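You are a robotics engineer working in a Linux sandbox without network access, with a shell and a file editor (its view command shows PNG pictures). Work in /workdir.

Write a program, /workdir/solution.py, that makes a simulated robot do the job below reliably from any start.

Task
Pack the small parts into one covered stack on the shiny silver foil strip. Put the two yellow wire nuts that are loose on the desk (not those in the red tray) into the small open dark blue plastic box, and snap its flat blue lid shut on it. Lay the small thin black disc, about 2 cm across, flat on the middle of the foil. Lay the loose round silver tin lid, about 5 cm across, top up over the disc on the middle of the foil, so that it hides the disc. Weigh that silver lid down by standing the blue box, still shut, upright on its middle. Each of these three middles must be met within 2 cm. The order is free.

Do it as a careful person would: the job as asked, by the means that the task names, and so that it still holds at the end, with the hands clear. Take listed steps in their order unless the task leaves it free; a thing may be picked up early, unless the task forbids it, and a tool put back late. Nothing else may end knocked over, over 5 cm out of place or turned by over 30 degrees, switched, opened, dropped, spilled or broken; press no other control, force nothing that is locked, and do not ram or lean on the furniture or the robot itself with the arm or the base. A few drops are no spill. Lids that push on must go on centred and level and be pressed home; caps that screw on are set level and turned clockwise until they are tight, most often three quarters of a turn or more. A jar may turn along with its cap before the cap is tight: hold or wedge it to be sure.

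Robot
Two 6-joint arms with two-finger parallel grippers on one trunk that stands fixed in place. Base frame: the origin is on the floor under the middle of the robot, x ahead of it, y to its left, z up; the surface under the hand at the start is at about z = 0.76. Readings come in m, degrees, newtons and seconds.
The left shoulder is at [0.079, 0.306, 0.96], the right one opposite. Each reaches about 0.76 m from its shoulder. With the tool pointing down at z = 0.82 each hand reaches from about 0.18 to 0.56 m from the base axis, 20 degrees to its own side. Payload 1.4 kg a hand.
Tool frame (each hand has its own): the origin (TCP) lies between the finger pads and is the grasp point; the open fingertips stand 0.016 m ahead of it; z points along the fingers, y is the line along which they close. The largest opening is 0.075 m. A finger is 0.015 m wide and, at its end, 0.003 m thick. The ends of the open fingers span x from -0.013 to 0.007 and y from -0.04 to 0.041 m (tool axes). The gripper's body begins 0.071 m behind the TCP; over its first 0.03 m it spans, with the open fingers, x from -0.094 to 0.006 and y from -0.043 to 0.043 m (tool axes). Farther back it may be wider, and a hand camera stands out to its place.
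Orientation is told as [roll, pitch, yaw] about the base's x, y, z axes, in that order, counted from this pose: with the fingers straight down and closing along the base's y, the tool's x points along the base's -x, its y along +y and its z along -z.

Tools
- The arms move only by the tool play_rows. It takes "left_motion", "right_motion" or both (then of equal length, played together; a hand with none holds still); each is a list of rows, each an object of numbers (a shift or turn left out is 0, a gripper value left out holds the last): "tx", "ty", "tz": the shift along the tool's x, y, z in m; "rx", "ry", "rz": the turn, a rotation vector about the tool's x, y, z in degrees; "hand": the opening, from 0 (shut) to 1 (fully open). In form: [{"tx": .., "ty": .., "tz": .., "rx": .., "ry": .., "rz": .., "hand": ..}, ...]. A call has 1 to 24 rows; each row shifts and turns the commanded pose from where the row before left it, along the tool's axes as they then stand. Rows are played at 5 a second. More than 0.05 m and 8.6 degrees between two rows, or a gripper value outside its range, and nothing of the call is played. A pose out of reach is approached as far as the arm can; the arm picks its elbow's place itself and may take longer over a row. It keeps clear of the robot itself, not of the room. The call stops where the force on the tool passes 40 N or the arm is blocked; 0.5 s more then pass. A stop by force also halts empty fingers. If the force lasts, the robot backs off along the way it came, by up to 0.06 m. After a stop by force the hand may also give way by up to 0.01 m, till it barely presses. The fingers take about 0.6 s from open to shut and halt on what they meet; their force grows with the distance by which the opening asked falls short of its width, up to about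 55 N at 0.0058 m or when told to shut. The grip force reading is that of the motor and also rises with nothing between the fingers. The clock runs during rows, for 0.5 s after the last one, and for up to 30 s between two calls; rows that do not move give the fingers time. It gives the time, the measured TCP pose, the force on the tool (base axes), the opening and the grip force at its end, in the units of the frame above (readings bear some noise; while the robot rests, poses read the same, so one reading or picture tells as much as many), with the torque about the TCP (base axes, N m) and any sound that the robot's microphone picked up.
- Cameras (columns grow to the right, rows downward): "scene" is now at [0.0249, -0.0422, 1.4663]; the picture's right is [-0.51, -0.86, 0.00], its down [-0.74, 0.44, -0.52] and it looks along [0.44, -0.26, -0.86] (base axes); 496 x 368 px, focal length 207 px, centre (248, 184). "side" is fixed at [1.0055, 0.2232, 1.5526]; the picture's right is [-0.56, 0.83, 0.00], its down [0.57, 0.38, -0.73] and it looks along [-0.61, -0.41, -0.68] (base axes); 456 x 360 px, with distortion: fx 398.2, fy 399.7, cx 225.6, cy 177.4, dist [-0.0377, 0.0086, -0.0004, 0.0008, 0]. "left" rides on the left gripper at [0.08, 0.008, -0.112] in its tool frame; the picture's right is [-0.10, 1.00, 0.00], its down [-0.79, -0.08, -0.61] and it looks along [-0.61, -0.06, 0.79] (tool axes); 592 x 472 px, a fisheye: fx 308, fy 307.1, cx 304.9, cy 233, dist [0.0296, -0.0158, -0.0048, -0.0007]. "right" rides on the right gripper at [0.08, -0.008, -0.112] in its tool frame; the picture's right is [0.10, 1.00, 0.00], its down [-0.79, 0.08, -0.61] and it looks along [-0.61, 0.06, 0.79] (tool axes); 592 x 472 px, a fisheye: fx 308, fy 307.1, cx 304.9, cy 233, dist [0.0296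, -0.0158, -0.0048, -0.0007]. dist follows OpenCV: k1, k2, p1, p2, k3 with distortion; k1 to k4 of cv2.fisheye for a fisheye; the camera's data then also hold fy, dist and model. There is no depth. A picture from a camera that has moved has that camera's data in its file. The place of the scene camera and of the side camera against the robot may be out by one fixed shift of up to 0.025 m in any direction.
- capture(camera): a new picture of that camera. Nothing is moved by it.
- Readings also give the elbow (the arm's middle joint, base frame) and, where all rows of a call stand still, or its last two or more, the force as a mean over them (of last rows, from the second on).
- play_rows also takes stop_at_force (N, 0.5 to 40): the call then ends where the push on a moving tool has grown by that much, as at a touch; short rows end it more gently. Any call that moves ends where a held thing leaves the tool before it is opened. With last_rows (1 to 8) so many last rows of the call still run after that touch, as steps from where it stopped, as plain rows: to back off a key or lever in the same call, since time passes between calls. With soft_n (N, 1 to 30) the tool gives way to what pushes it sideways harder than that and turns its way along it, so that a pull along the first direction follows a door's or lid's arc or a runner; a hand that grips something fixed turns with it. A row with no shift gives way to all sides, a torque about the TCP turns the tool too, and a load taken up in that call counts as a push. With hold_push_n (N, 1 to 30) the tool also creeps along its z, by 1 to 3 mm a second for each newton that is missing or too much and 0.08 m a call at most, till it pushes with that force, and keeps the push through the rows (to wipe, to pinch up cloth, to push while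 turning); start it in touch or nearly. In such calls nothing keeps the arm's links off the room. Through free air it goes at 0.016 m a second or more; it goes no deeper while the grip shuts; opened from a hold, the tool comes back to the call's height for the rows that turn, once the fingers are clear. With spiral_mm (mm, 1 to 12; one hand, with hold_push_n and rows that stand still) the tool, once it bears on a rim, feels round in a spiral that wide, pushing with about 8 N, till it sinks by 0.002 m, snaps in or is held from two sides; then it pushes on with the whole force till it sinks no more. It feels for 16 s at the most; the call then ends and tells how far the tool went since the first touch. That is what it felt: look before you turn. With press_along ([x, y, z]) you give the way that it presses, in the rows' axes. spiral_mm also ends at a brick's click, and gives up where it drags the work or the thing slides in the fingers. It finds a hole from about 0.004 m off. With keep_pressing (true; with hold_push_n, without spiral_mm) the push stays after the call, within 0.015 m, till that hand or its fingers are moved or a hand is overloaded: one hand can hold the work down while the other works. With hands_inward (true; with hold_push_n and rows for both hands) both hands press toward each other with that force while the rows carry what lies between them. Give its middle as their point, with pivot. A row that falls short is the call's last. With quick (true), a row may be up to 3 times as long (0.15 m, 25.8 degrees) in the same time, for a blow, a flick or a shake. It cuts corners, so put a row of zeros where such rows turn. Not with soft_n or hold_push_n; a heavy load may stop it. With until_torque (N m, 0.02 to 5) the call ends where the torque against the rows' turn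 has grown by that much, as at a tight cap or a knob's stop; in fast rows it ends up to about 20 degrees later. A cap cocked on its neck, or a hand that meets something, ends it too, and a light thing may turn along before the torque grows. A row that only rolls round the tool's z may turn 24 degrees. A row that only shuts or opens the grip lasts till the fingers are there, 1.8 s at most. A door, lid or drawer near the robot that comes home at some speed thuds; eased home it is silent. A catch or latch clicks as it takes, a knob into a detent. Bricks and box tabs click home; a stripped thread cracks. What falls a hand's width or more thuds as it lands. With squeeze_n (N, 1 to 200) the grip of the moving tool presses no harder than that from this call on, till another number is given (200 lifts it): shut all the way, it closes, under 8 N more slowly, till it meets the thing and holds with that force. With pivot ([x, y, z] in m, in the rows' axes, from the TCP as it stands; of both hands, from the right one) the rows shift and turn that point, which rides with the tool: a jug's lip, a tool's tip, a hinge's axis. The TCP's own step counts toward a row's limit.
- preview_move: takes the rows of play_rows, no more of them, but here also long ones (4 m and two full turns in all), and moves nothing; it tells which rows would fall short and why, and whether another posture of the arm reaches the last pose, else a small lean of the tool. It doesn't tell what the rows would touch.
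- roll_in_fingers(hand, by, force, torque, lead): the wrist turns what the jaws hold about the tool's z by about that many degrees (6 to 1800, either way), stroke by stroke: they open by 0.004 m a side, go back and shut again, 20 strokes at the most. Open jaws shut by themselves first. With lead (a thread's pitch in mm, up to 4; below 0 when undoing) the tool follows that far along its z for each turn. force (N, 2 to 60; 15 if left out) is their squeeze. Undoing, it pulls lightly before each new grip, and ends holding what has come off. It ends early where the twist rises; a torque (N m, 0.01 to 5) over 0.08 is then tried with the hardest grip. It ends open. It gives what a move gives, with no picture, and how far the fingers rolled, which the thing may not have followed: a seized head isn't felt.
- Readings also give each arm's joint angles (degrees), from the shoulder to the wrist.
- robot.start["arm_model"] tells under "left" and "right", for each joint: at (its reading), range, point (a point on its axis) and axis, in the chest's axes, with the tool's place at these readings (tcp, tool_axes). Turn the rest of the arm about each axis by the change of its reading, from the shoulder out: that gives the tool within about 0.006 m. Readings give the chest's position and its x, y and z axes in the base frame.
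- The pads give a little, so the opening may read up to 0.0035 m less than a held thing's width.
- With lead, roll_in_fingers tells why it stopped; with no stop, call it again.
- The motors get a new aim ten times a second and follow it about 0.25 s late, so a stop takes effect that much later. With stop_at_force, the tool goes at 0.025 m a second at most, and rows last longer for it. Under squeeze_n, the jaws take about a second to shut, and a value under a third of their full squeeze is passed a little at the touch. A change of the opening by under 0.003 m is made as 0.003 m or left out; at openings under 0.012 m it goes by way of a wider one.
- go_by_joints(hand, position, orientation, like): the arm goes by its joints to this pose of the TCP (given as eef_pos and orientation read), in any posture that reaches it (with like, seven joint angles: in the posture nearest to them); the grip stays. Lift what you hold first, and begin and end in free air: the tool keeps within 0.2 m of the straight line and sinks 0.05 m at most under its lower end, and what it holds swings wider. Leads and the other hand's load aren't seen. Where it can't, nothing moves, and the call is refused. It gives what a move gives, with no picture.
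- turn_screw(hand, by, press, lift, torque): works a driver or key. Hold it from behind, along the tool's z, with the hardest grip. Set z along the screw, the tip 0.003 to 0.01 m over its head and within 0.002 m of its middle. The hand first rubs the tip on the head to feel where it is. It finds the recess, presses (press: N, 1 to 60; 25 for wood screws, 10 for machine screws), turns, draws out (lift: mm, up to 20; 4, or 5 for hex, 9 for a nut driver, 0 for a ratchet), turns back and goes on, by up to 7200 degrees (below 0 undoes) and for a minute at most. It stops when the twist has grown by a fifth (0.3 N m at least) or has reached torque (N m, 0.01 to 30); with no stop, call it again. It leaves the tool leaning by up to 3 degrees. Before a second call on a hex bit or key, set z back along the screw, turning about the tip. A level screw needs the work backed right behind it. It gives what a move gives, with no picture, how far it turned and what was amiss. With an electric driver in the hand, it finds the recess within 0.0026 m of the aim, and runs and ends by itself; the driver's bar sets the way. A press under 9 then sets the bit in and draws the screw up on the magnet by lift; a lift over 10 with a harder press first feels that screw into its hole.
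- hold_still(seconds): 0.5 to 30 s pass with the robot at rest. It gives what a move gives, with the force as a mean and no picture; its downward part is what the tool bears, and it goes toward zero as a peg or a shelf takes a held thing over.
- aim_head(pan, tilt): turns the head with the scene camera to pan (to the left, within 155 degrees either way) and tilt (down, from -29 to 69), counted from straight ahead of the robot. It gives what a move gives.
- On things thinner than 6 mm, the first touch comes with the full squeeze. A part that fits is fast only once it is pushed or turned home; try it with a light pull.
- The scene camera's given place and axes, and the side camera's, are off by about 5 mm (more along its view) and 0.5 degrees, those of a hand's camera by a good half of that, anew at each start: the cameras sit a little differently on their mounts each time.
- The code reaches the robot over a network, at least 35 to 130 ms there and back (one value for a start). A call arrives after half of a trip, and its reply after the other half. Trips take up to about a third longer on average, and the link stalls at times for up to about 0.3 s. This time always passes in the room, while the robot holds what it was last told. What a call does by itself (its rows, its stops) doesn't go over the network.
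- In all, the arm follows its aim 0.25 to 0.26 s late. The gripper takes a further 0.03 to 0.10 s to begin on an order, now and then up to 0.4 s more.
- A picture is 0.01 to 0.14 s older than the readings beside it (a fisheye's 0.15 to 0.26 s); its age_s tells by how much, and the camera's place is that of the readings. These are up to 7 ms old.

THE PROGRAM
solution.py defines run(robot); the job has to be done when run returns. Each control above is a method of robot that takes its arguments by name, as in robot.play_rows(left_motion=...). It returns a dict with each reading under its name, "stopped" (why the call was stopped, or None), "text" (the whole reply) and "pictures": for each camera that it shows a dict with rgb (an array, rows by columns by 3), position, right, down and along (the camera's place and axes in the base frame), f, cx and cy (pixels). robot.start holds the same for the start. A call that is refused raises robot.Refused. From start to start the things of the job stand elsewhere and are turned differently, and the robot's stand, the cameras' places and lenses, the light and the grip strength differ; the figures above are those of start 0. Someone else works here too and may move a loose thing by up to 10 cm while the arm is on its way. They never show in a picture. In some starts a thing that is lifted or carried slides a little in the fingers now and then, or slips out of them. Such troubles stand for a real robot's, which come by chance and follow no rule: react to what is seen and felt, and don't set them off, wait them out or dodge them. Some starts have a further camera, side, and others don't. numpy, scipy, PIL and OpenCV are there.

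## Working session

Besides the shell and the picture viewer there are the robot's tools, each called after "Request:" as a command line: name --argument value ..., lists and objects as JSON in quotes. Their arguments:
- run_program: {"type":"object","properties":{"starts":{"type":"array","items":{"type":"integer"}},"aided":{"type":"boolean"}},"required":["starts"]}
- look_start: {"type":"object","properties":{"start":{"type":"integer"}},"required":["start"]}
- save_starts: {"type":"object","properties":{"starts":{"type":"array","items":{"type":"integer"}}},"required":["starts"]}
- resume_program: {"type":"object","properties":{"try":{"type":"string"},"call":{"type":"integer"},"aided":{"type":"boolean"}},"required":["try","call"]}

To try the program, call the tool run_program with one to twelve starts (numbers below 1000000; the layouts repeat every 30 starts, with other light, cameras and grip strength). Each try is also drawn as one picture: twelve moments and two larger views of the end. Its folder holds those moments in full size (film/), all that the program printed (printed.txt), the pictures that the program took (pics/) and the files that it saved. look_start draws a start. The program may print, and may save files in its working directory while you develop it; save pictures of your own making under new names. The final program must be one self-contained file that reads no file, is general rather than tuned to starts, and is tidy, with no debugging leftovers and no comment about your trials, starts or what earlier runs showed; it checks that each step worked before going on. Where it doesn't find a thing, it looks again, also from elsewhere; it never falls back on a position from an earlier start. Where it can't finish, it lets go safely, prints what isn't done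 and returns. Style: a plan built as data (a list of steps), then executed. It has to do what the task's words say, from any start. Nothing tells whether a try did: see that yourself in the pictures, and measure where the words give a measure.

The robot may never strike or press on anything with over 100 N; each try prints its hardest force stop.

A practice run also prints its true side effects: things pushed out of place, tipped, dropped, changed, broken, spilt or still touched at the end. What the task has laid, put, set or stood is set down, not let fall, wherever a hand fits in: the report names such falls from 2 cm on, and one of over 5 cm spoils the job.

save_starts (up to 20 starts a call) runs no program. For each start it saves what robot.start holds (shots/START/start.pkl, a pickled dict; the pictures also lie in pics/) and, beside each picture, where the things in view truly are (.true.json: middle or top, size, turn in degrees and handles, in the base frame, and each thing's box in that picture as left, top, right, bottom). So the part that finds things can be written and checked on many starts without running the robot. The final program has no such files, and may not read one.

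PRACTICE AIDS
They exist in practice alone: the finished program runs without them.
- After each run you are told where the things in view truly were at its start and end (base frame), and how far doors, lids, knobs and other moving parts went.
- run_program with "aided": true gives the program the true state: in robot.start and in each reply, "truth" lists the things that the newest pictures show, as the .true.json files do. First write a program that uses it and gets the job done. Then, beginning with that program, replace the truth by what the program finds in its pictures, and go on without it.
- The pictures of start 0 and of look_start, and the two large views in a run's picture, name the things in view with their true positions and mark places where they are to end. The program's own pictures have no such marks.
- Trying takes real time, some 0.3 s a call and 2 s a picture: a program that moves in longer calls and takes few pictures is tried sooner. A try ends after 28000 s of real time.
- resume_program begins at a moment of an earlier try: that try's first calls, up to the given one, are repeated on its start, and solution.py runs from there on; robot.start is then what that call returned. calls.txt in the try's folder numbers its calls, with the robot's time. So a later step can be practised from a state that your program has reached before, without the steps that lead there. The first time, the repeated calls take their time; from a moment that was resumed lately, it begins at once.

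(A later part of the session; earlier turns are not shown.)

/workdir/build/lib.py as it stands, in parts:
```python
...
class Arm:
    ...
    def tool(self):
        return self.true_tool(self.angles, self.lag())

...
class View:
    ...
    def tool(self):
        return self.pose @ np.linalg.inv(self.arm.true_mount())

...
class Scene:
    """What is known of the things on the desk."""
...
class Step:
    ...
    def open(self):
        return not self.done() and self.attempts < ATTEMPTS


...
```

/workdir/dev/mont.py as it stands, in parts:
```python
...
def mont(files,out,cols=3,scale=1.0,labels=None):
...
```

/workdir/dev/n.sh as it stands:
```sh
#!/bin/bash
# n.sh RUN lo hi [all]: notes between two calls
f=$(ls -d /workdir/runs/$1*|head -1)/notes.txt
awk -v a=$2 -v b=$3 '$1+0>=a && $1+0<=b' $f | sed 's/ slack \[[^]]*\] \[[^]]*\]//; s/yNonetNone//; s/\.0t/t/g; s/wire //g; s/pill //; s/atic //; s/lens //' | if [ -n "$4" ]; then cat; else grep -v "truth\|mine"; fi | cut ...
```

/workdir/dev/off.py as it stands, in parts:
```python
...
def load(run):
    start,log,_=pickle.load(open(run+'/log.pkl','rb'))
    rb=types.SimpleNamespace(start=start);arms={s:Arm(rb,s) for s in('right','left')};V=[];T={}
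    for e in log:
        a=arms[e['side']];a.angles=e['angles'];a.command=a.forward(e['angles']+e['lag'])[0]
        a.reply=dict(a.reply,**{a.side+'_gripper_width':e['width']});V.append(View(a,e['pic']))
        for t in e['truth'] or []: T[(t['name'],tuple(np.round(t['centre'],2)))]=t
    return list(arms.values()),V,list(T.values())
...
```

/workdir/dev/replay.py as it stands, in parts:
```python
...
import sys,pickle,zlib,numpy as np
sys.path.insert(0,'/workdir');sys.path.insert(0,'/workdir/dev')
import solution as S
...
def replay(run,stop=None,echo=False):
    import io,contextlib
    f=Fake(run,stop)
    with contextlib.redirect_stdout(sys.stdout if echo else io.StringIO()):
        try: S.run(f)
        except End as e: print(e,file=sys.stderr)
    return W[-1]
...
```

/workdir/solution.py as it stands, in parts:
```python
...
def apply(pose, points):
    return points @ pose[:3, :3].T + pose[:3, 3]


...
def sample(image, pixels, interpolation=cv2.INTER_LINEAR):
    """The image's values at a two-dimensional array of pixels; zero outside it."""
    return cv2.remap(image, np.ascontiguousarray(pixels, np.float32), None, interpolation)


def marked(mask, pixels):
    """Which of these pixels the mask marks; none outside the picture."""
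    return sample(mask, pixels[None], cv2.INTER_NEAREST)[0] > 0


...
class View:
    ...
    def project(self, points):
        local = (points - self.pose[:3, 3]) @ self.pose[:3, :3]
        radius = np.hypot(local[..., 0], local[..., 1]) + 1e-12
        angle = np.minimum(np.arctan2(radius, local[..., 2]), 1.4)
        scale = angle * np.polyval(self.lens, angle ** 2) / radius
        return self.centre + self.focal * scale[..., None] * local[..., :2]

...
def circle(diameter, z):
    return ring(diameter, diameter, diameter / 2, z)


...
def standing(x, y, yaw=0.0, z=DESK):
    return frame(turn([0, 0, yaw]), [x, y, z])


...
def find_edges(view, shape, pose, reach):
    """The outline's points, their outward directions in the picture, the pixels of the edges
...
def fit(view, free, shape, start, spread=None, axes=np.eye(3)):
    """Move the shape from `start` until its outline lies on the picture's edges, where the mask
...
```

View /workdir/view/pics.png

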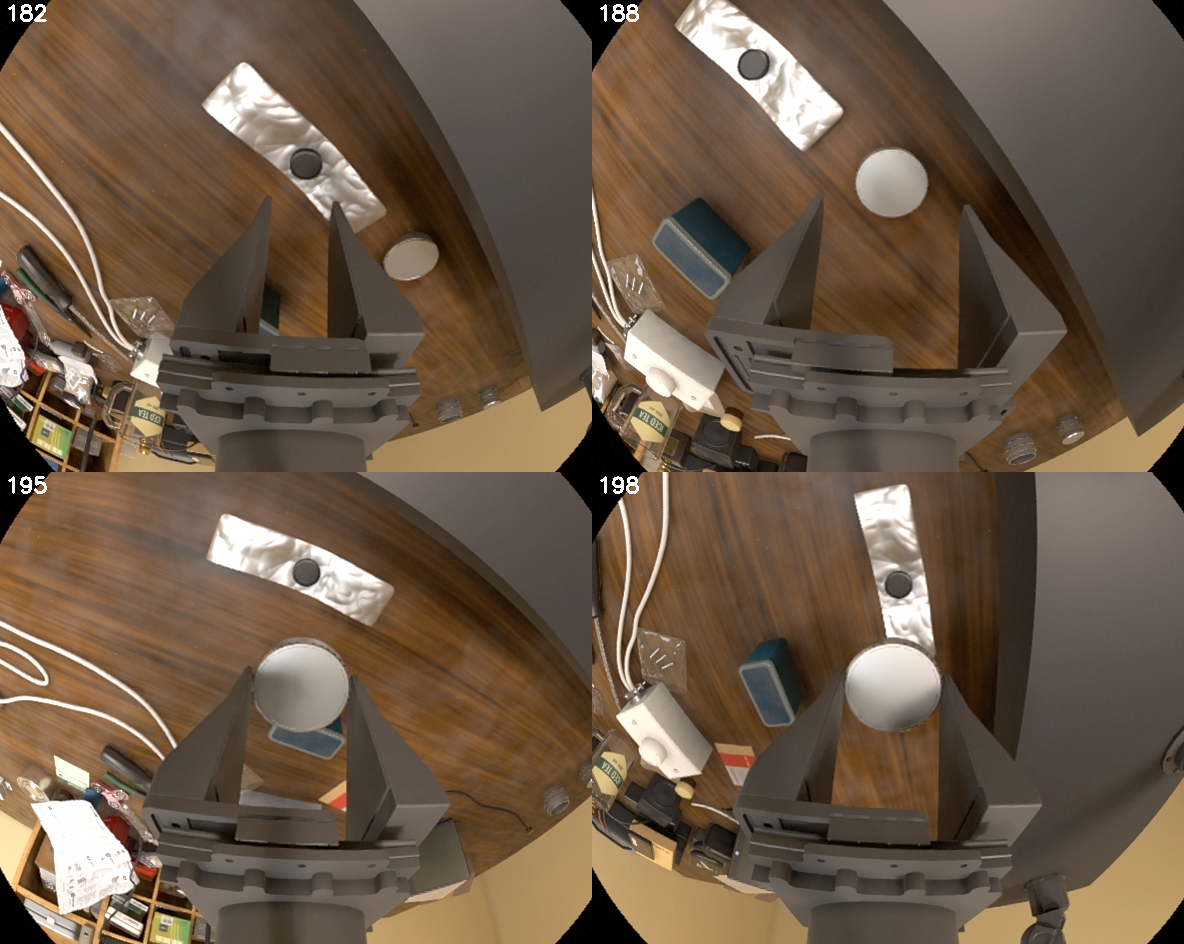

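```bash
cd /workdir && cat dev/mont.py; cat > dev/cachev.py <<'E'
"""cachev.py RUN stop: replay and keep all later views, with the scene's state at each, in /tmp/views_RUN.pkl"""
import sys,pickle,copy,os
sys.path.insert(0,'/workdir/dev')
import replay as R, solution as S
out=[]
f=S.Scene.update
def upd(s,view):
    v=copy.copy(view);v.arm=None;v.grain=v.bare=None
    out.append(dict(call=len(S._LOG),view=v,tool=view.tool(),things=[(t.name,t.known,t.pose,bool(t.cover)) for t in s.things],hold=s.hold and (s.hold.thing.name,s.hold.pose),truth=S._ROB[0].truth))
    f(s,view)
S.Scene.update=upd
R.replay('runs/'+sys.argv[1],int(sys.argv[2]))
lo=int(sys.argv[3])
pickle.dump([o for o in out if o['call']>=lo],open(f'/tmp/views_{sys.argv[1]}.pkl','wb'))
print([o['call'] for o in out if o['call']>=lo])
E
(python3 dev/cachev.py 018_start3 215 180 & python3 dev/cachev.py 018_start0 205 165; wait; python3 dev/cachev.py 018_start4 200 170 & python3 dev/cachev.py 018_start5 200 160; wait) 2>&1 | tail
```

```text
import sys,cv2,numpy as np
def mont(files,out,cols=3,scale=1.0,labels=None):
    ims=[cv2.imread(f) if isinstance(f,str) else f for f in files]
    ims=[cv2.resize(i,None,fx=scale,fy=scale,interpolation=cv2.INTER_CUBIC if scale>1 else cv2.INTER_AREA) for i in ims]
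    h=max(i.shape[0] for i in ims);w=max(i.shape[1] for i in ims)
    rows=(len(ims)+cols-1)//cols
    M=np.zeros((rows*h,cols*w,3),np.uint8)
    for k,i in enumerate(ims):
        r,c=divmod(k,cols);M[r*h:r*h+i.shape[0],c*w:c*w+i.shape[1]]=i
        lab=labels[k] if labels else (files[k][-28:] if isinstance(files[k],str) else str(k))
        cv2.putText(M,lab,(c*w+3,r*h+14),0,0.45,(0,255,0),1)
    cv2.imwrite(out,M)
if __name__=='__main__':
    mont(sys.argv[4:],sys.argv[1],int(sys.argv[2]),float(sys.argv[3]))
end of log
[169, 175, 182, 185, 189, 193, 196, 199, 202, 205]
end of log
[182, 188, 195, 198, 201, 204, 207, 215]
end of log
[176, 179, 183, 188, 191, 194, 197, 200]
end of log
[165, 172, 179, 182, 186, 190, 193, 196, 199]
```

```bash
cd /workdir && cat > dev/e1.py <<'E'
import sys,pickle,numpy as np,cv2
sys.path.insert(0,'/workdir');sys.path.insert(0,'/workdir/dev')
import solution as S
from mont import mont
ims=[];labs=[]
for run in ['018_start0','018_start3','018_start4','018_start5']:
    for o in pickle.load(open(f'/tmp/views_{run}.pkl','rb'))[:6]:
        v=o['view'];t=[t for t in o['truth'] if t['name']=='lens cap']
        if not t or t[0]['centre'][2]>0.77: continue
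        pose=S.standing(*t[0]['centre'][:2],0,0.762)
        s=S.fit(v,1-v.hidden,S.DISC,pose)
        pts,outw,edges,clear=S.find_edges(v,S.DISC,s.pose,3)
        px=v.project(S.apply(s.pose,pts));c=px.mean(0)
        inside=np.concatenate([c+p*(px-c) for p in(.25,.5,.75)])
        col=S.sample(v.colour,inside[None])[0].mean(0)
        print(run,o['call'],round(s.score,2),'clear',clear.mean().round(2),'dark',S.marked(v.masks['dark'],inside).mean().round(2),'plain',S.marked(v.masks['plain'],inside).mean().round(2),col.round(),'miss',np.linalg.norm(px-edges,axis=1).mean().round(2), ((s.pose-pose)[:2,3]*1e3).round(1))
        x,y=c.astype(int);im=np.pad(v.rgb[...,::-1],((60,60),(60,60),(0,0)))[y+20:y+100,x+20:x+100]
        if im.shape[:2]!=(80,80): continue
        im=cv2.resize(im,None,fx=3,fy=3,interpolation=cv2.INTER_CUBIC)
        for p in ((edges-[x,y]+40.5)*3).astype(int): cv2.circle(im,tuple(map(int,p)),1,(0,0,255),-1)
        ims.append(im);labs.append(f'{run[-1]} {o["call"]} {s.score:.2f}')
mont(ims,'view/m.png',6,1,labs)
E
python3 dev/e1.py
```

```text
018_start0 169 0.58 clear 0.64 dark 0.97 plain 1.0 [41. 43. 45.] miss 0.44 [-0.4  2.2]
018_start0 175 0.0 clear 0.0 dark 0.0 plain 0.0 [0. 0. 0.] miss 2.5 [0. 0.]
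018_start0 182 0.54 clear 0.61 dark 0.95 plain 1.0 [35. 36. 38.] miss 0.39 [-0.6  2. ]
018_start0 185 0.52 clear 0.77 dark 0.76 plain 0.76 [13. 11. 10.] miss 0.44 [-0.6  2.1]
018_start0 189 0.05 clear 0.64 dark 0.07 plain 1.0 [53. 55. 58.] miss 0.35 [-0.4  1.8]
018_start0 193 0.38 clear 0.67 dark 0.61 plain 1.0 [42. 43. 46.] miss 0.44 [-0.1  2.3]
018_start3 182 0.62 clear 0.66 dark 0.99 plain 1.0 [40. 40. 39.] miss 0.26 [ 1.  -1.2]
018_start3 188 0.19 clear 0.22 dark 0.97 plain 1.0 [71. 75. 79.] miss 0.51 [ 0.8 -0.6]
018_start3 195 0.37 clear 0.41 dark 0.96 plain 1.0 [57. 58. 59.] miss 0.28 [ 0.9 -0.8]
018_start3 198 0.4 clear 0.45 dark 0.92 plain 1.0 [49. 49. 50.] miss 0.29 [ 1.1 -1.2]
018_start3 201 0.51 clear 0.57 dark 0.94 plain 1.0 [40. 39. 38.] miss 0.3 [ 1.  -0.7]
018_start3 204 0.26 clear 0.29 dark 1.0 plain 1.0 [63. 64. 66.] miss 0.52 [ 1.2 -0.4]
018_start4 176 0.42 clear 0.46 dark 0.97 plain 1.0 [39. 39. 39.] miss 0.36 [-1.9 -0.3]
018_start4 179 0.44 clear 0.52 dark 0.9 plain 1.0 [42. 41. 42.] miss 0.45 [-1.4 -1.1]
018_start4 183 0.49 clear 0.53 dark 0.98 plain 1.0 [39. 39. 38.] miss 0.37 [-1.3 -0.5]
018_start4 188 0.32 clear 0.34 dark 0.98 plain 1.0 [49. 50. 51.] miss 0.33 [-1.7 -0.1]
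018_start4 191 0.29 clear 0.33 dark 0.96 plain 1.0 [45. 45. 46.] miss 0.47 [-1.8 -0.5]
018_start4 194 0.39 clear 0.47 dark 0.9 plain 1.0 [41. 40. 40.] miss 0.52 [-1.5 -0.4]
018_start5 165 0.68 clear 0.71 dark 0.99 plain 1.0 [23. 23. 22.] miss 0.32 [2. 2.]
018_start5 172 0.0 clear 0.0 dark 0.0 plain 0.0 [0. 0. 0.] miss 2.5 [0. 0.]
018_start5 179 0.44 clear 0.5 dark 0.92 plain 1.0 [24. 24. 25.] miss 0.31 [2.  2.1]
018_start5 182 0.51 clear 0.54 dark 1.0 plain 1.0 [16. 15. 14.] miss 0.44 [1.5 2.1]
018_start5 186 0.52 clear 0.59 dark 0.94 plain 1.0 [31. 31. 32.] miss 0.37 [1.9 1.8]
018_start5 190 0.5 clear 0.53 dark 1.0 plain 1.0 [32. 32. 34.] miss 0.32 [1.8 2. ]
```

View /workdir/view/m.png

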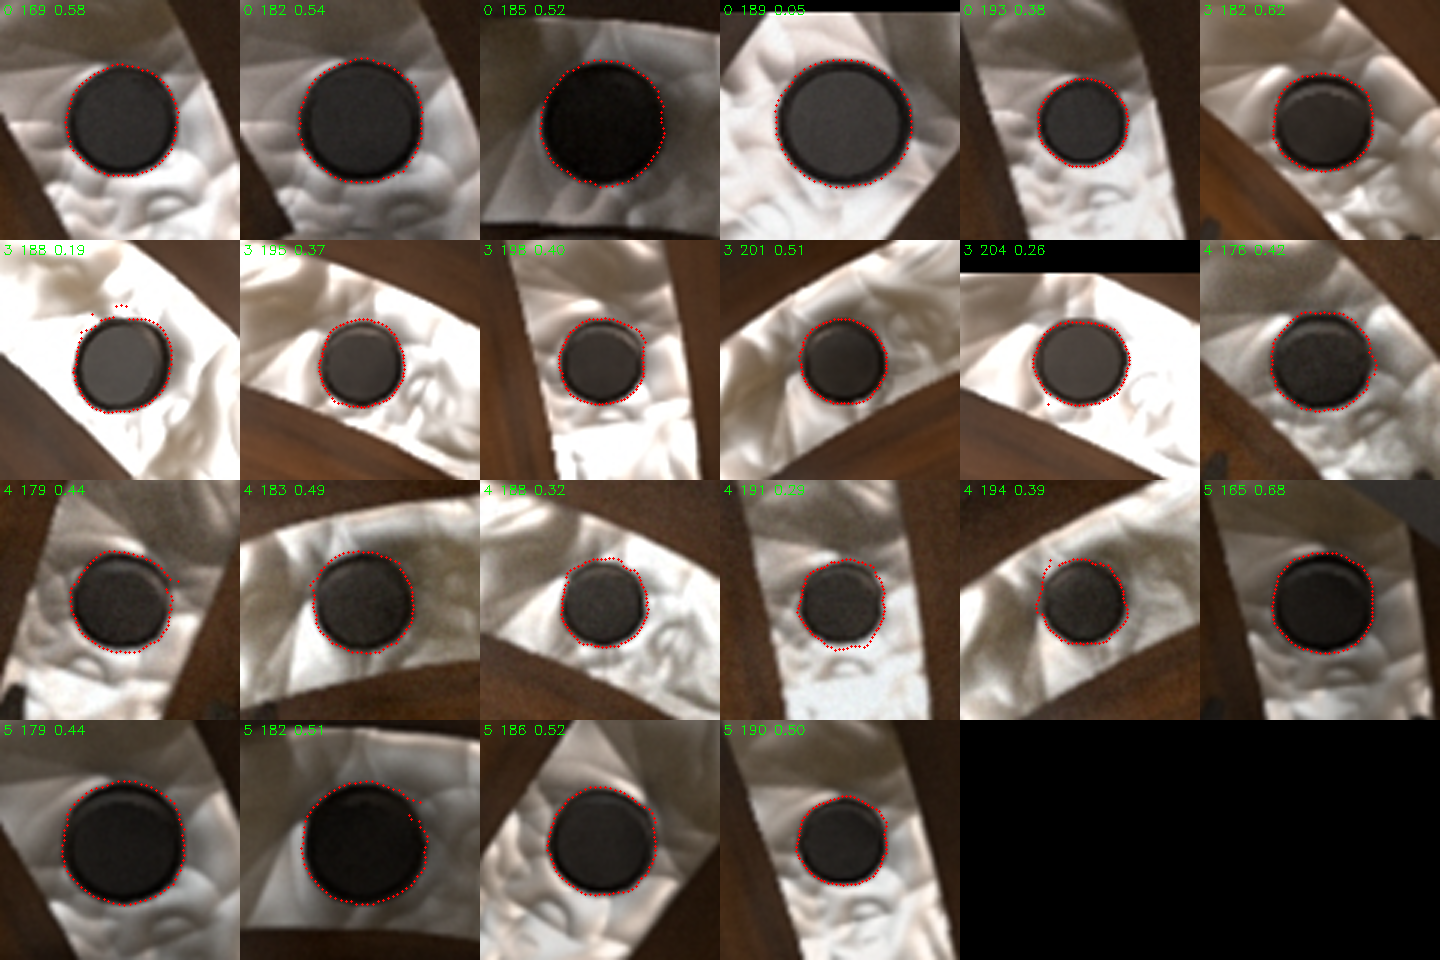

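```bash
cd /workdir && ./dev/n.sh 018_start0 199 216 | cut -c1-200; grep -n "out of reach" runs/018_start0/notes.txt | cut -c1-150; echo; ./dev/n.sh 018_start5 196 226 a | cut -c1-230; python3 - <<'E'
import pickle,zlib
start,log=pickle.loads(zlib.decompress(open('/workdir/runs/018_start0/log.z','rb').read()))
for i,(n,k,r) in enumerate(log):
    if isinstance(r,dict) and n=='play_rows' and 'out of reach' in r['text']:
        print(i+1,r['text'][:420].replace('\n',' | '));print(r['right_joint angles'],r['left_joint angles'],r['right_eef_pos'],r['left_eef_pos'],len(list(k.values())[0]))
E
```

```text
 199 look right [237 -131 870][-31 0] foil:0.91
 199 search black disc 3 False False
 202 look right [302 -84 870][24 0] box:0.88
 202 search black disc 4 False False
 205 look right [183 -137 872][24 0] 
 205 search black disc 5 False False
 205 release [220 -260 762][15 0] 0.0
 206 RECOVER <run_path>.Setback: the right arm was stopped: out of reach
 212 look right [247 -109 870][24 0] foil:0.91
 215 look right [224 -101 870][79 0] box:0.85 foil:0.89
124: 206 RECOVER <run_path>.Setback: the right arm was stopped: out of reach
256:    raise Setback(f"the {self.side} arm was stopped: {self.reply['stopped'] or 'out of reach'}")
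257:<run_path>.Setback: the left arm was stopped: out of reach

 196 look right [237 -130 870][-31 0] foil:0.91
 196      truth nut[331 -112 773]y-112t0 box[343 -99 781]y-135t0 nut[352 -89 773]y-140t0 cap[211 -122 765]y27t4 bag[210 -124 764]  tin lid[238 -132 872]y149t2  box lid[343 -99 805]y-135t0
 196      mine  foil[210.6 -121.3 760.0]y46.8 hold [-4.9 0.0 16.3][0.0 179.7 -0.3]
 196 search black disc 3 False False
 199 look right [302 -83 870][24 0] foil:0.99
 199      truth nut[331 -112 773]y-112t0 box[343 -99 781]y-135t0 nut[352 -89 773]y-140t0 cap[211 -122 765]y27t4 bag[210 -124 764]  tin lid[300 -85 868]y-157t3  box lid[343 -99 805]y-135t0
 199      mine  foil[210.0 -122.6 760.0]y46.2 hold [-4.9 0.0 16.3][0.0 179.7 -0.3]
 199 search black disc 4 False False
 202 look right [184 -136 871][24 0] 
 202      truth nut[331 -112 773]y-112t0 box[343 -99 781]y-135t0 nut[352 -89 773]y-140t0 cap[211 -122 765]y27t4 bag[210 -124 764]  tin lid[184 -136 871]y-157t2  box lid[343 -99 805]y-135t0
 202      mine   hold [-4.9 0.0 16.3][0.0 179.7 -0.3]
 202 search black disc 5 False False
 202 release [299 -182 760][60 -0] 0.2
 204 RECOVER <run_path>.Setback: the hand has met something on its way down
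 208 look right [247 -108 870][24 0] foil:0.91
 208      truth nut[331 -112 773]y-112t0 box[343 -99 781]y-135t0 nut[352 -89 773]y-140t0 cap[211 -122 765]y27t4 bag[210 -124 764]  tin lid[246 -109 867]y-157t0  box lid[343 -99 805]y-135t0
 208      mine  foil[213.0 -119.3 760.0]y46.6 hold [-4.9 0.0 16.3][0.0 179.7 -0.3]
 211 look right [224 -100 870][79 0] box:0.89 foil:0.86
 211      truth nut[331 -112 773]y-112t0 box[343 -99 781]y-135t0 nut[352 -89 773]y-140t0 cap[211 -122 765]y27t4 bag[210 -124 764]  tin lid[222 -100 870]y-102t1  box lid[343 -99 805]y-135t0
 211      mine  box[345.7 -94.7 760.0]y46.0 foil[212.9 -121.4 760.0]y47.3 hold [-4.9 0.0 16.3][0.0 179.7 -0.3]
 214 look right [237 -130 870][-31 0] foil:0.91
 214      truth nut[331 -112 773]y-112t0 box[343 -99 781]y-135t0 nut[352 -89 773]y-140t0 cap[211 -122 765]y27t4 bag[210 -124 764]  tin lid[239 -133 870]y148t1  box lid[343 -99 805]y-135t0
 214      mine  foil[211.0 -121.8 760.0]y46.8 hold [-4.9 0.0 16.3][0.0 179.7 -0.3]
 214 search black disc 3 False False
 217 look right [302 -83 870][24 0] foil:0.99
 217      truth nut[331 -112 773]y-112t0 box[343 -99 781]y-135t0 nut[352 -89 773]y-140t0 cap[211 -122 765]y27t4 bag[210 -124 764]  tin lid[300 -85 867]y-157t0  box lid[343 -99 805]y-135t0
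 217      mine  foil[209.9 -122.7 760.0]y46.3 hold [-4.9 0.0 16.3][0.0 179.7 -0.3]
 217 search black disc 4 False False
 220 look right [184 -136 871][24 0] 
 220      truth nut[331 -112 773]y-112t0 box[343 -99 781]y-135t0 nut[352 -89 773]y-140t0 cap[211 -122 765]y27t4 bag[210 -124 764]  tin lid[184 -136 872]y-157t1  box lid[343 -99 805]y-135t0
 220      mine   hold [-4.9 0.0 16.3][0.0 179.7 -0.3]
 220 search black disc 5 False False
 220 release [238 -221 760][30 -0] 0.1
 225 RECOVER <run_path>.Setback: the hand has met something on its way down
 226 RECOVER <run_path>.Setback: the black disc was not found
206 time_s: 305.2 | left_eef_pos: [0.2676, 0.4015, 0.9772] | left_orientation: [0.4, -0.1, 0.2] | left_force: [0.4, 0.6, 0.1] | left_moment: [0.03, -0.01, 0.05] | left_gripper_width: 0.0749 | left_gripper_force: 0.1 | left_joint angles: [-21.8, -0.4, 0.0, 105.6, 74.5, 90.3, -21.6] | left_elbow: [0.0769, 0.3072, 1.2239] | right_eef_pos: [0.2224, -0.2585, 0.8395] | right_orientation: [0.3, 0.7, 19.4] | right_force: [2.4, 1.5, -0.8] | right_moment
[15.2, -2.7, 0.0, 141.3, 42.0, 89.7, -4.2] [-21.8, -0.4, 0.0, 105.6, 74.5, 90.3, -21.6] [0.2224, -0.2585, 0.8395] [0.2676, 0.4015, 0.9772] 13
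311 time_s: 470.6 | left_eef_pos: [0.297, 0.3552, 1.023] | left_orientation: [-0.3, 2.5, 22.1] | left_force: [-2.4, -0.6, -1.8] | left_moment: [0.02, 0.0, 0.02] | left_gripper_width: 0.0749 | left_gripper_force: 0.1 | left_joint angles: [-14.8, 6.0, 0.0, 89.0, 87.4, 89.4, 7.3] | left_elbow: [0.106, 0.3121, 1.223] | left hand out of reach, approached as far as the arm can: row 1 (row 1: joint 4 at its end (1 is at the shoulder); short by 0
[-21.5, 0.8, 0.0, 104.6, 75.7, 90.1, -25.3] [-14.8, 6.0, 0.0, 89.0, 87.4, 89.4, 7.3] [0.268, -0.4025, 0.9776] [0.297, 0.3552, 1.023] 2
```

```bash
cd /workdir && python3 - <<'E'
import pickle,zlib,re
start,log=pickle.loads(zlib.decompress(open('/workdir/runs/018_start0/log.z','rb').read()))
print(start['arm_model']['left']['range'],start['arm_model']['right']['range'])
for i in list(range(202,209))+list(range(300,311)):
    n,k,r=log[i]
    if isinstance(r,dict) and n!='capture':
        t=r['text'];j=t.find('out of reach')
        print(i+1,n,[len(v) for v in k.values() if isinstance(v,list)],r['right_joint angles'],r['left_joint angles'],r['right_eef_pos'],r['left_eef_pos'],t[j:j+330].replace('\n',' | ') if j>0 else '')
start,log=pickle.loads(zlib.decompress(open('/workdir/runs/018_start5/log.z','rb').read()))
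for i in list(range(200,206))+list(range(219,227)):
    n,k,r=log[i]
    if isinstance(r,dict) and n!='capture':
        print(i+1,n,[len(v) for v in k.values() if isinstance(v,list)],r['right_joint angles'],r['right_eef_pos'],r['right_force'],r['right_gripper_width'])
E
./dev/n.sh 018_start0 296 312 | cut -c1-160
```

```text
[[-148.0, 173.0], [-88.0, 118.0], [0.0, 0.0], [2.0, 175.0], [-88.0, 88.0], [2.0, 178.0], [-118.0, 118.0]] [[-148.0, 173.0], [-88.0, 118.0], [0.0, 0.0], [2.0, 175.0], [-88.0, 88.0], [2.0, 178.0], [-118.0, 118.0]]
203 play_rows [9] [48.0, -2.2, 0.0, 127.5, 54.8, 89.2, 19.6] [-21.8, -0.4, 0.0, 105.6, 74.5, 90.3, -21.6] [0.183, -0.1379, 0.8913] [0.2677, 0.4015, 0.9771] 
204 hold_still [] [47.9, -2.2, 0.0, 127.5, 54.8, 89.2, 19.6] [-21.8, -0.4, 0.0, 105.6, 74.5, 90.3, -21.6] [0.1829, -0.138, 0.8913] [0.2677, 0.4015, 0.9772] 
206 play_rows [13] [15.2, -2.7, 0.0, 141.3, 42.0, 89.7, -4.2] [-21.8, -0.4, 0.0, 105.6, 74.5, 90.3, -21.6] [0.2224, -0.2585, 0.8395] [0.2676, 0.4015, 0.9772] out of reach, approached as far as the arm can: row 12 (row 12: the arm would meet the robot's body; short by 0.006 m and 0.0 degrees) | right joints allow a turn about the tool's z of: [0.0, -120.0] | chest position: [-0.0002, 0.0001, 0.96] | chest axes: [[1.0, 0.0, 0.0], [0.0, 1.0, 0.0], [0.0, 0.0, 1.0]] | head pan, tilt: [-30.8, 59.0
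207 play_rows [3] [15.1, -7.8, 0.0, 136.3, 52.9, 89.7, -4.3] [-21.8, -0.4, 0.0, 105.6, 74.5, 90.3, -21.6] [0.2189, -0.2597, 0.8768] [0.2676, 0.4015, 0.9772] 
208 go_by_joints [3, 3, 7] [15.2, -7.8, 0.0, 136.3, 52.8, 89.7, -4.3] [-21.8, -0.4, 0.0, 105.6, 74.5, 90.3, -21.6] [0.2192, -0.2592, 0.8767] [0.2676, 0.4015, 0.9772] 
209 play_rows [2] [14.8, -8.9, 0.0, 135.2, 55.0, 89.6, -4.6] [-21.8, -0.4, 0.0, 105.6, 74.5, 90.3, -21.6] [0.2179, -0.2604, 0.8848] [0.2676, 0.4015, 0.9772] 
301 hold_still [] [-21.5, 0.8, 0.0, 104.6, 75.7, 90.1, -25.3] [-15.2, 5.8, 0.0, 107.0, 70.0, 89.5, 7.0] [0.2681, -0.4025, 0.9775] [0.294, 0.3566, 0.945] 
303 play_rows [2] [-21.5, 0.8, 0.0, 104.6, 75.7, 90.1, -25.3] [-15.0, 5.3, 0.0, 105.0, 72.1, 89.5, 7.3] [0.2681, -0.4025, 0.9775] [0.2951, 0.3561, 0.956] 
304 play_rows [2] [-21.5, 0.8, 0.0, 104.6, 75.7, 90.1, -25.3] [-14.9, 5.4, 0.0, 102.5, 74.7, 89.6, 7.2] [0.268, -0.4025, 0.9775] [0.2955, 0.3555, 0.9664] 
305 play_rows [2] [-21.5, 0.8, 0.0, 104.6, 75.7, 90.1, -25.3] [-14.8, 5.2, 0.0, 100.7, 76.8, 89.6, 7.3] [0.268, -0.4025, 0.9775] [0.2948, 0.355, 0.9756] 
306 play_rows [2] [-21.5, 0.8, 0.0, 104.6, 75.7, 90.1, -25.3] [-14.9, 5.3, 0.0, 98.4, 79.1, 89.5, 7.3] [0.2681, -0.4024, 0.9775] [0.2955, 0.355, 0.9855] 
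307 play_rows [2] [-21.5, 0.8, 0.0, 104.6, 75.7, 90.1, -25.3] [-14.7, 5.3, 0.0, 95.9, 81.3, 89.5, 7.3] [0.268, -0.4025, 0.9775] [0.2958, 0.3547, 0.9959] 
308 play_rows [2] [-21.5, 0.8, 0.0, 104.6, 75.7, 90.1, -25.3] [-14.9, 5.7, 0.0, 93.5, 83.5, 89.4, 6.9] [0.268, -0.4025, 0.9775] [0.2964, 0.3557, 1.0046] 
309 play_rows [2] [-21.5, 0.8, 0.0, 104.6, 75.7, 90.1, -25.3] [-14.8, 5.8, 0.0, 91.2, 85.7, 89.4, 7.3] [0.268, -0.4025, 0.9775] [0.2963, 0.355, 1.0145] 
310 play_rows [2] [-21.5, 0.8, 0.0, 104.6, 75.7, 90.1, -25.3] [-14.8, 6.0, 0.0, 89.0, 87.5, 89.4, 7.3] [0.268, -0.4025, 0.9776] [0.2969, 0.3552, 1.023] 
311 play_rows [2] [-21.5, 0.8, 0.0, 104.6, 75.7, 90.1, -25.3] [-14.8, 6.0, 0.0, 89.0, 87.4, 89.4, 7.3] [0.268, -0.4025, 0.9776] [0.297, 0.3552, 1.023] out of reach, approached as far as the arm can: row 1 (row 1: joint 4 at its end (1 is at the shoulder); short by 0.005 m and 0.0 degrees) | right_eef_pos: [0.268, -0.4025, 0.9776] | right_orientation: [0.4, 1.0, 3.8] | right_force: [1.2, 1.1, 0.3] | right_moment: [-0.02, -0.04, -0.02] | right_gripper_width: 0.0749 | right_gripper_force: 0.
201 hold_still [] [45.7, -0.9, 0.0, 127.4, 56.3, 88.4, 21.2] [0.1822, -0.1456, 0.8889] [2.7, 1.2, -1.0] 0.049
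203 play_rows [9] [29.2, 17.9, 0.0, 119.2, 47.0, 89.3, -30.7] [0.2939, -0.1927, 0.835] [-3.1, -0.9, 0.1] 0.049
204 play_rows [14] [29.4, 25.8, 0.0, 123.0, 35.2, 88.9, -31.0] [0.2948, -0.19, 0.7815] [-0.5, 0.0, 8.0] 0.049
205 play_rows [6] [29.2, 17.6, 0.0, 119.4, 46.7, 89.1, -30.9] [0.2948, -0.1915, 0.8359] [0.1, -0.3, -2.7] 0.049
206 play_rows [9] [41.0, 13.3, 0.0, 112.4, 57.8, 88.3, 16.4] [0.2435, -0.1177, 0.886] [-0.9, -0.7, -1.8] 0.049
221 play_rows [7] [23.2, 5.1, 0.0, 134.6, 44.0, 89.3, -6.7] [0.2346, -0.2284, 0.8379] [2.4, 1.8, -0.6] 0.049
222 play_rows [14] [23.8, 15.1, 0.0, 139.6, 29.4, 89.0, -6.7] [0.232, -0.2265, 0.7823] [-2.3, -0.5, 10.1] 0.049
223 play_rows [2] [23.6, 15.2, 0.0, 139.6, 29.4, 88.9, -6.7] [0.2322, -0.2269, 0.7822] [-1.4, 0.4, 10.9] 0.049
224 play_rows [2] [23.6, 15.2, 0.0, 139.5, 29.4, 89.0, -6.7] [0.2323, -0.227, 0.7821] [-1.9, 1.1, 11.8] 0.049
225 play_rows [2] [23.4, 15.5, 0.0, 139.5, 29.3, 88.8, -6.7] [0.2323, -0.2272, 0.7816] [-1.8, 0.5, 11.0] 0.049
226 play_rows [6] [23.4, 5.2, 0.0, 135.3, 43.7, 89.1, -6.7] [0.2303, -0.2286, 0.8354] [1.0, 0.7, -2.0] 0.049
227 play_rows [2] [23.4, 3.9, 0.0, 133.8, 46.6, 89.1, -6.8] [0.2317, -0.2288, 0.8461] [-0.2, 0.0, -3.1] 0.049
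 296 look left [290 180 880][-0 -20] box:0.93 lid:0.96 foil:0.93
 299 look left [330 300 900][-80 0] 
 302 look left [300 360 930][20 0] 
 302 search black disc 22 False False
 302 stock [('blue box', '[376 -160]'), ('blue lid', '[375 -158]'), ('tin lid', '[279 -180]'), ('black disc', False), ('first nut', '[-3 -4]'), ('second nut', '
 302 RECOVER <run_path>.Setback: the black disc was not found
 303 RECOVER <run_path>.Setback: the black disc was not found
 304 RECOVER <run_path>.Setback: the black disc was not found
 305 RECOVER <run_path>.Setback: the black disc was not found
 306 RECOVER <run_path>.Setback: the black disc was not found
 307 RECOVER <run_path>.Setback: the black disc was not found
 308 RECOVER <run_path>.Setback: the black disc was not found
 309 RECOVER <run_path>.Setback: the black disc was not found
 310 RECOVER <run_path>.Setback: the black disc was not found
 311 Traceback (most recent call last):
 311 real 484 cpu 37
```

```bash
cd /workdir && cat > dev/e2.py <<'E'
import sys,pickle,numpy as np
sys.path.insert(0,'/workdir')
import solution as S
for run in ['018_start0','018_start3','018_start4','018_start5']:
    for o in pickle.load(open(f'/tmp/views_{run}.pkl','rb')):
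        if not o['hold']: continue
        name={'tin lid':'wide screw tin lid','black disc':'lens cap'}[o['hold'][0]]
        t=[t for t in o['truth'] if t['name']==name]
        if not t: continue
        c=np.array(t[0]['centre']);loc=S.apply(np.linalg.inv(o['tool']),c)
        mine=S.apply(o['hold'][1],np.array([0,0,0.005 if 'tin' in name else 0.003]))
        print(run,o['call'],name,(loc*1e3).round(1),(mine*1e3).round(1),t[0].get('tilt'))
E
python3 dev/e2.py; ./dev/n.sh 018_start5 166 182 a | cut -c1-220
```

```text
018_start0 182 wide screw tin lid [-4.4 -1.1 13. ] [-3.2  0.  12.7] 0
018_start0 185 wide screw tin lid [-5.1 -1.4 12.9] [-3.2  0.  12.7] 0
018_start0 189 wide screw tin lid [-3.   0.1 12.6] [-3.2  0.  12.7] 0
018_start0 193 wide screw tin lid [-3.5 -1.  12.9] [-3.2  0.  12.7] 1
018_start0 196 wide screw tin lid [-3.1 -0.5 12.4] [-3.2  0.  12.7] 0
018_start0 199 wide screw tin lid [-5.1 -0.8 12.3] [-3.2  0.  12.7] 0
018_start0 202 wide screw tin lid [-3.4 -0.2 16.4] [-3.2  0.  12.7] 3
018_start0 205 wide screw tin lid [-3.6 -1.3 18.1] [-3.2  0.  12.7] 5
018_start3 195 wide screw tin lid [-2.8  1.2 12.7] [-3.5 -0.  13.1] 12
018_start3 198 wide screw tin lid [-4.8  1.6 12.2] [-3.5 -0.  13.1] 13
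018_start3 201 wide screw tin lid [-1.9  0.6 12.6] [-3.5 -0.  13.1] 12
018_start3 204 wide screw tin lid [-2.4  0.9 12.9] [-3.5 -0.  13.1] 12
018_start3 207 wide screw tin lid [-3.1  1.8 12.1] [-3.5 -0.  13.1] 12
018_start5 179 wide screw tin lid [-2.4 -0.9 10.9] [-4.8 -0.  11.3] 0
018_start5 182 wide screw tin lid [-5.3 -2.  11.1] [-4.8 -0.  11.3] 0
018_start5 186 wide screw tin lid [-2.5  1.4 13.7] [-4.8 -0.  11.3] 0
018_start5 190 wide screw tin lid [-2.2 -0.7 16.3] [-4.8 -0.  11.3] 3
018_start5 193 wide screw tin lid [-2.8  1.6 15.9] [-4.8 -0.  11.3] 2
018_start5 196 wide screw tin lid [-4.2 -2.3 15.4] [-4.8 -0.  11.3] 2
018_start5 199 wide screw tin lid [-2.2 -2.3 16.4] [-4.8 -0.  11.3] 3
 166 grip 0.071 -> 0.0706
 168 PLAN tin lid Over ('right', '[290 -18 762][45 0]', 0.051, 0.0)
 172 look right [290 -18 820][45 0] box:0.76 lid:0.92
 172      truth nut[331 -112 773]y-112t0 box[343 -99 781]y-135t0 nut[352 -89 773]y-140t0 cap[211 -122 765]y27t4 bag[210 -124 764]  tin lid[290 -21 765]y-135t0  box lid[343 -99 805]y-135t0
 172      mine  box[345.8 -94.9 760.0]y45.9 lid[290.4 -18.1 760.0]y0.0 
 174 lowered err [-0.2 1.3 1.0] [0.05 0.18] F [0.4, 0.1, 1.3]
 175 grip 0 -> 0.0492
 175 release [211 -120 762][15 -0] 0.2
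 179 look right [242 -112 797][15 -0] disc:0.44? foil:0.91
 179      truth nut[331 -112 773]y-112t0 box[343 -99 781]y-135t0 nut[352 -89 773]y-140t0 cap[211 -122 765]y27t4 bag[210 -124 764]  tin lid[243 -113 803]y-165t0  box lid[343 -99 805]y-135t0
 179      mine  foil[214.5 -117.2 760.0]y46.5 hold [-4.9 0.0 16.3][0.0 179.7 -0.3]
 182 look right [234 -141 797][-45 -0] box:0.81 disc:0.51? foil:0.87
 182      truth nut[331 -112 773]y-112t0 box[343 -99 781]y-135t0 nut[352 -89 773]y-140t0 cap[211 -122 765]y27t4 bag[210 -124 764]  tin lid[236 -144 803]y135t0  box lid[343 -99 805]y-135t0
 182      mine  box[345.8 -94.9 760.0]y44.4 foil[211.0 -121.0 760.0]y47.2 hold [-4.9 0.0 16.3][0.0 179.7 -0.3]
```

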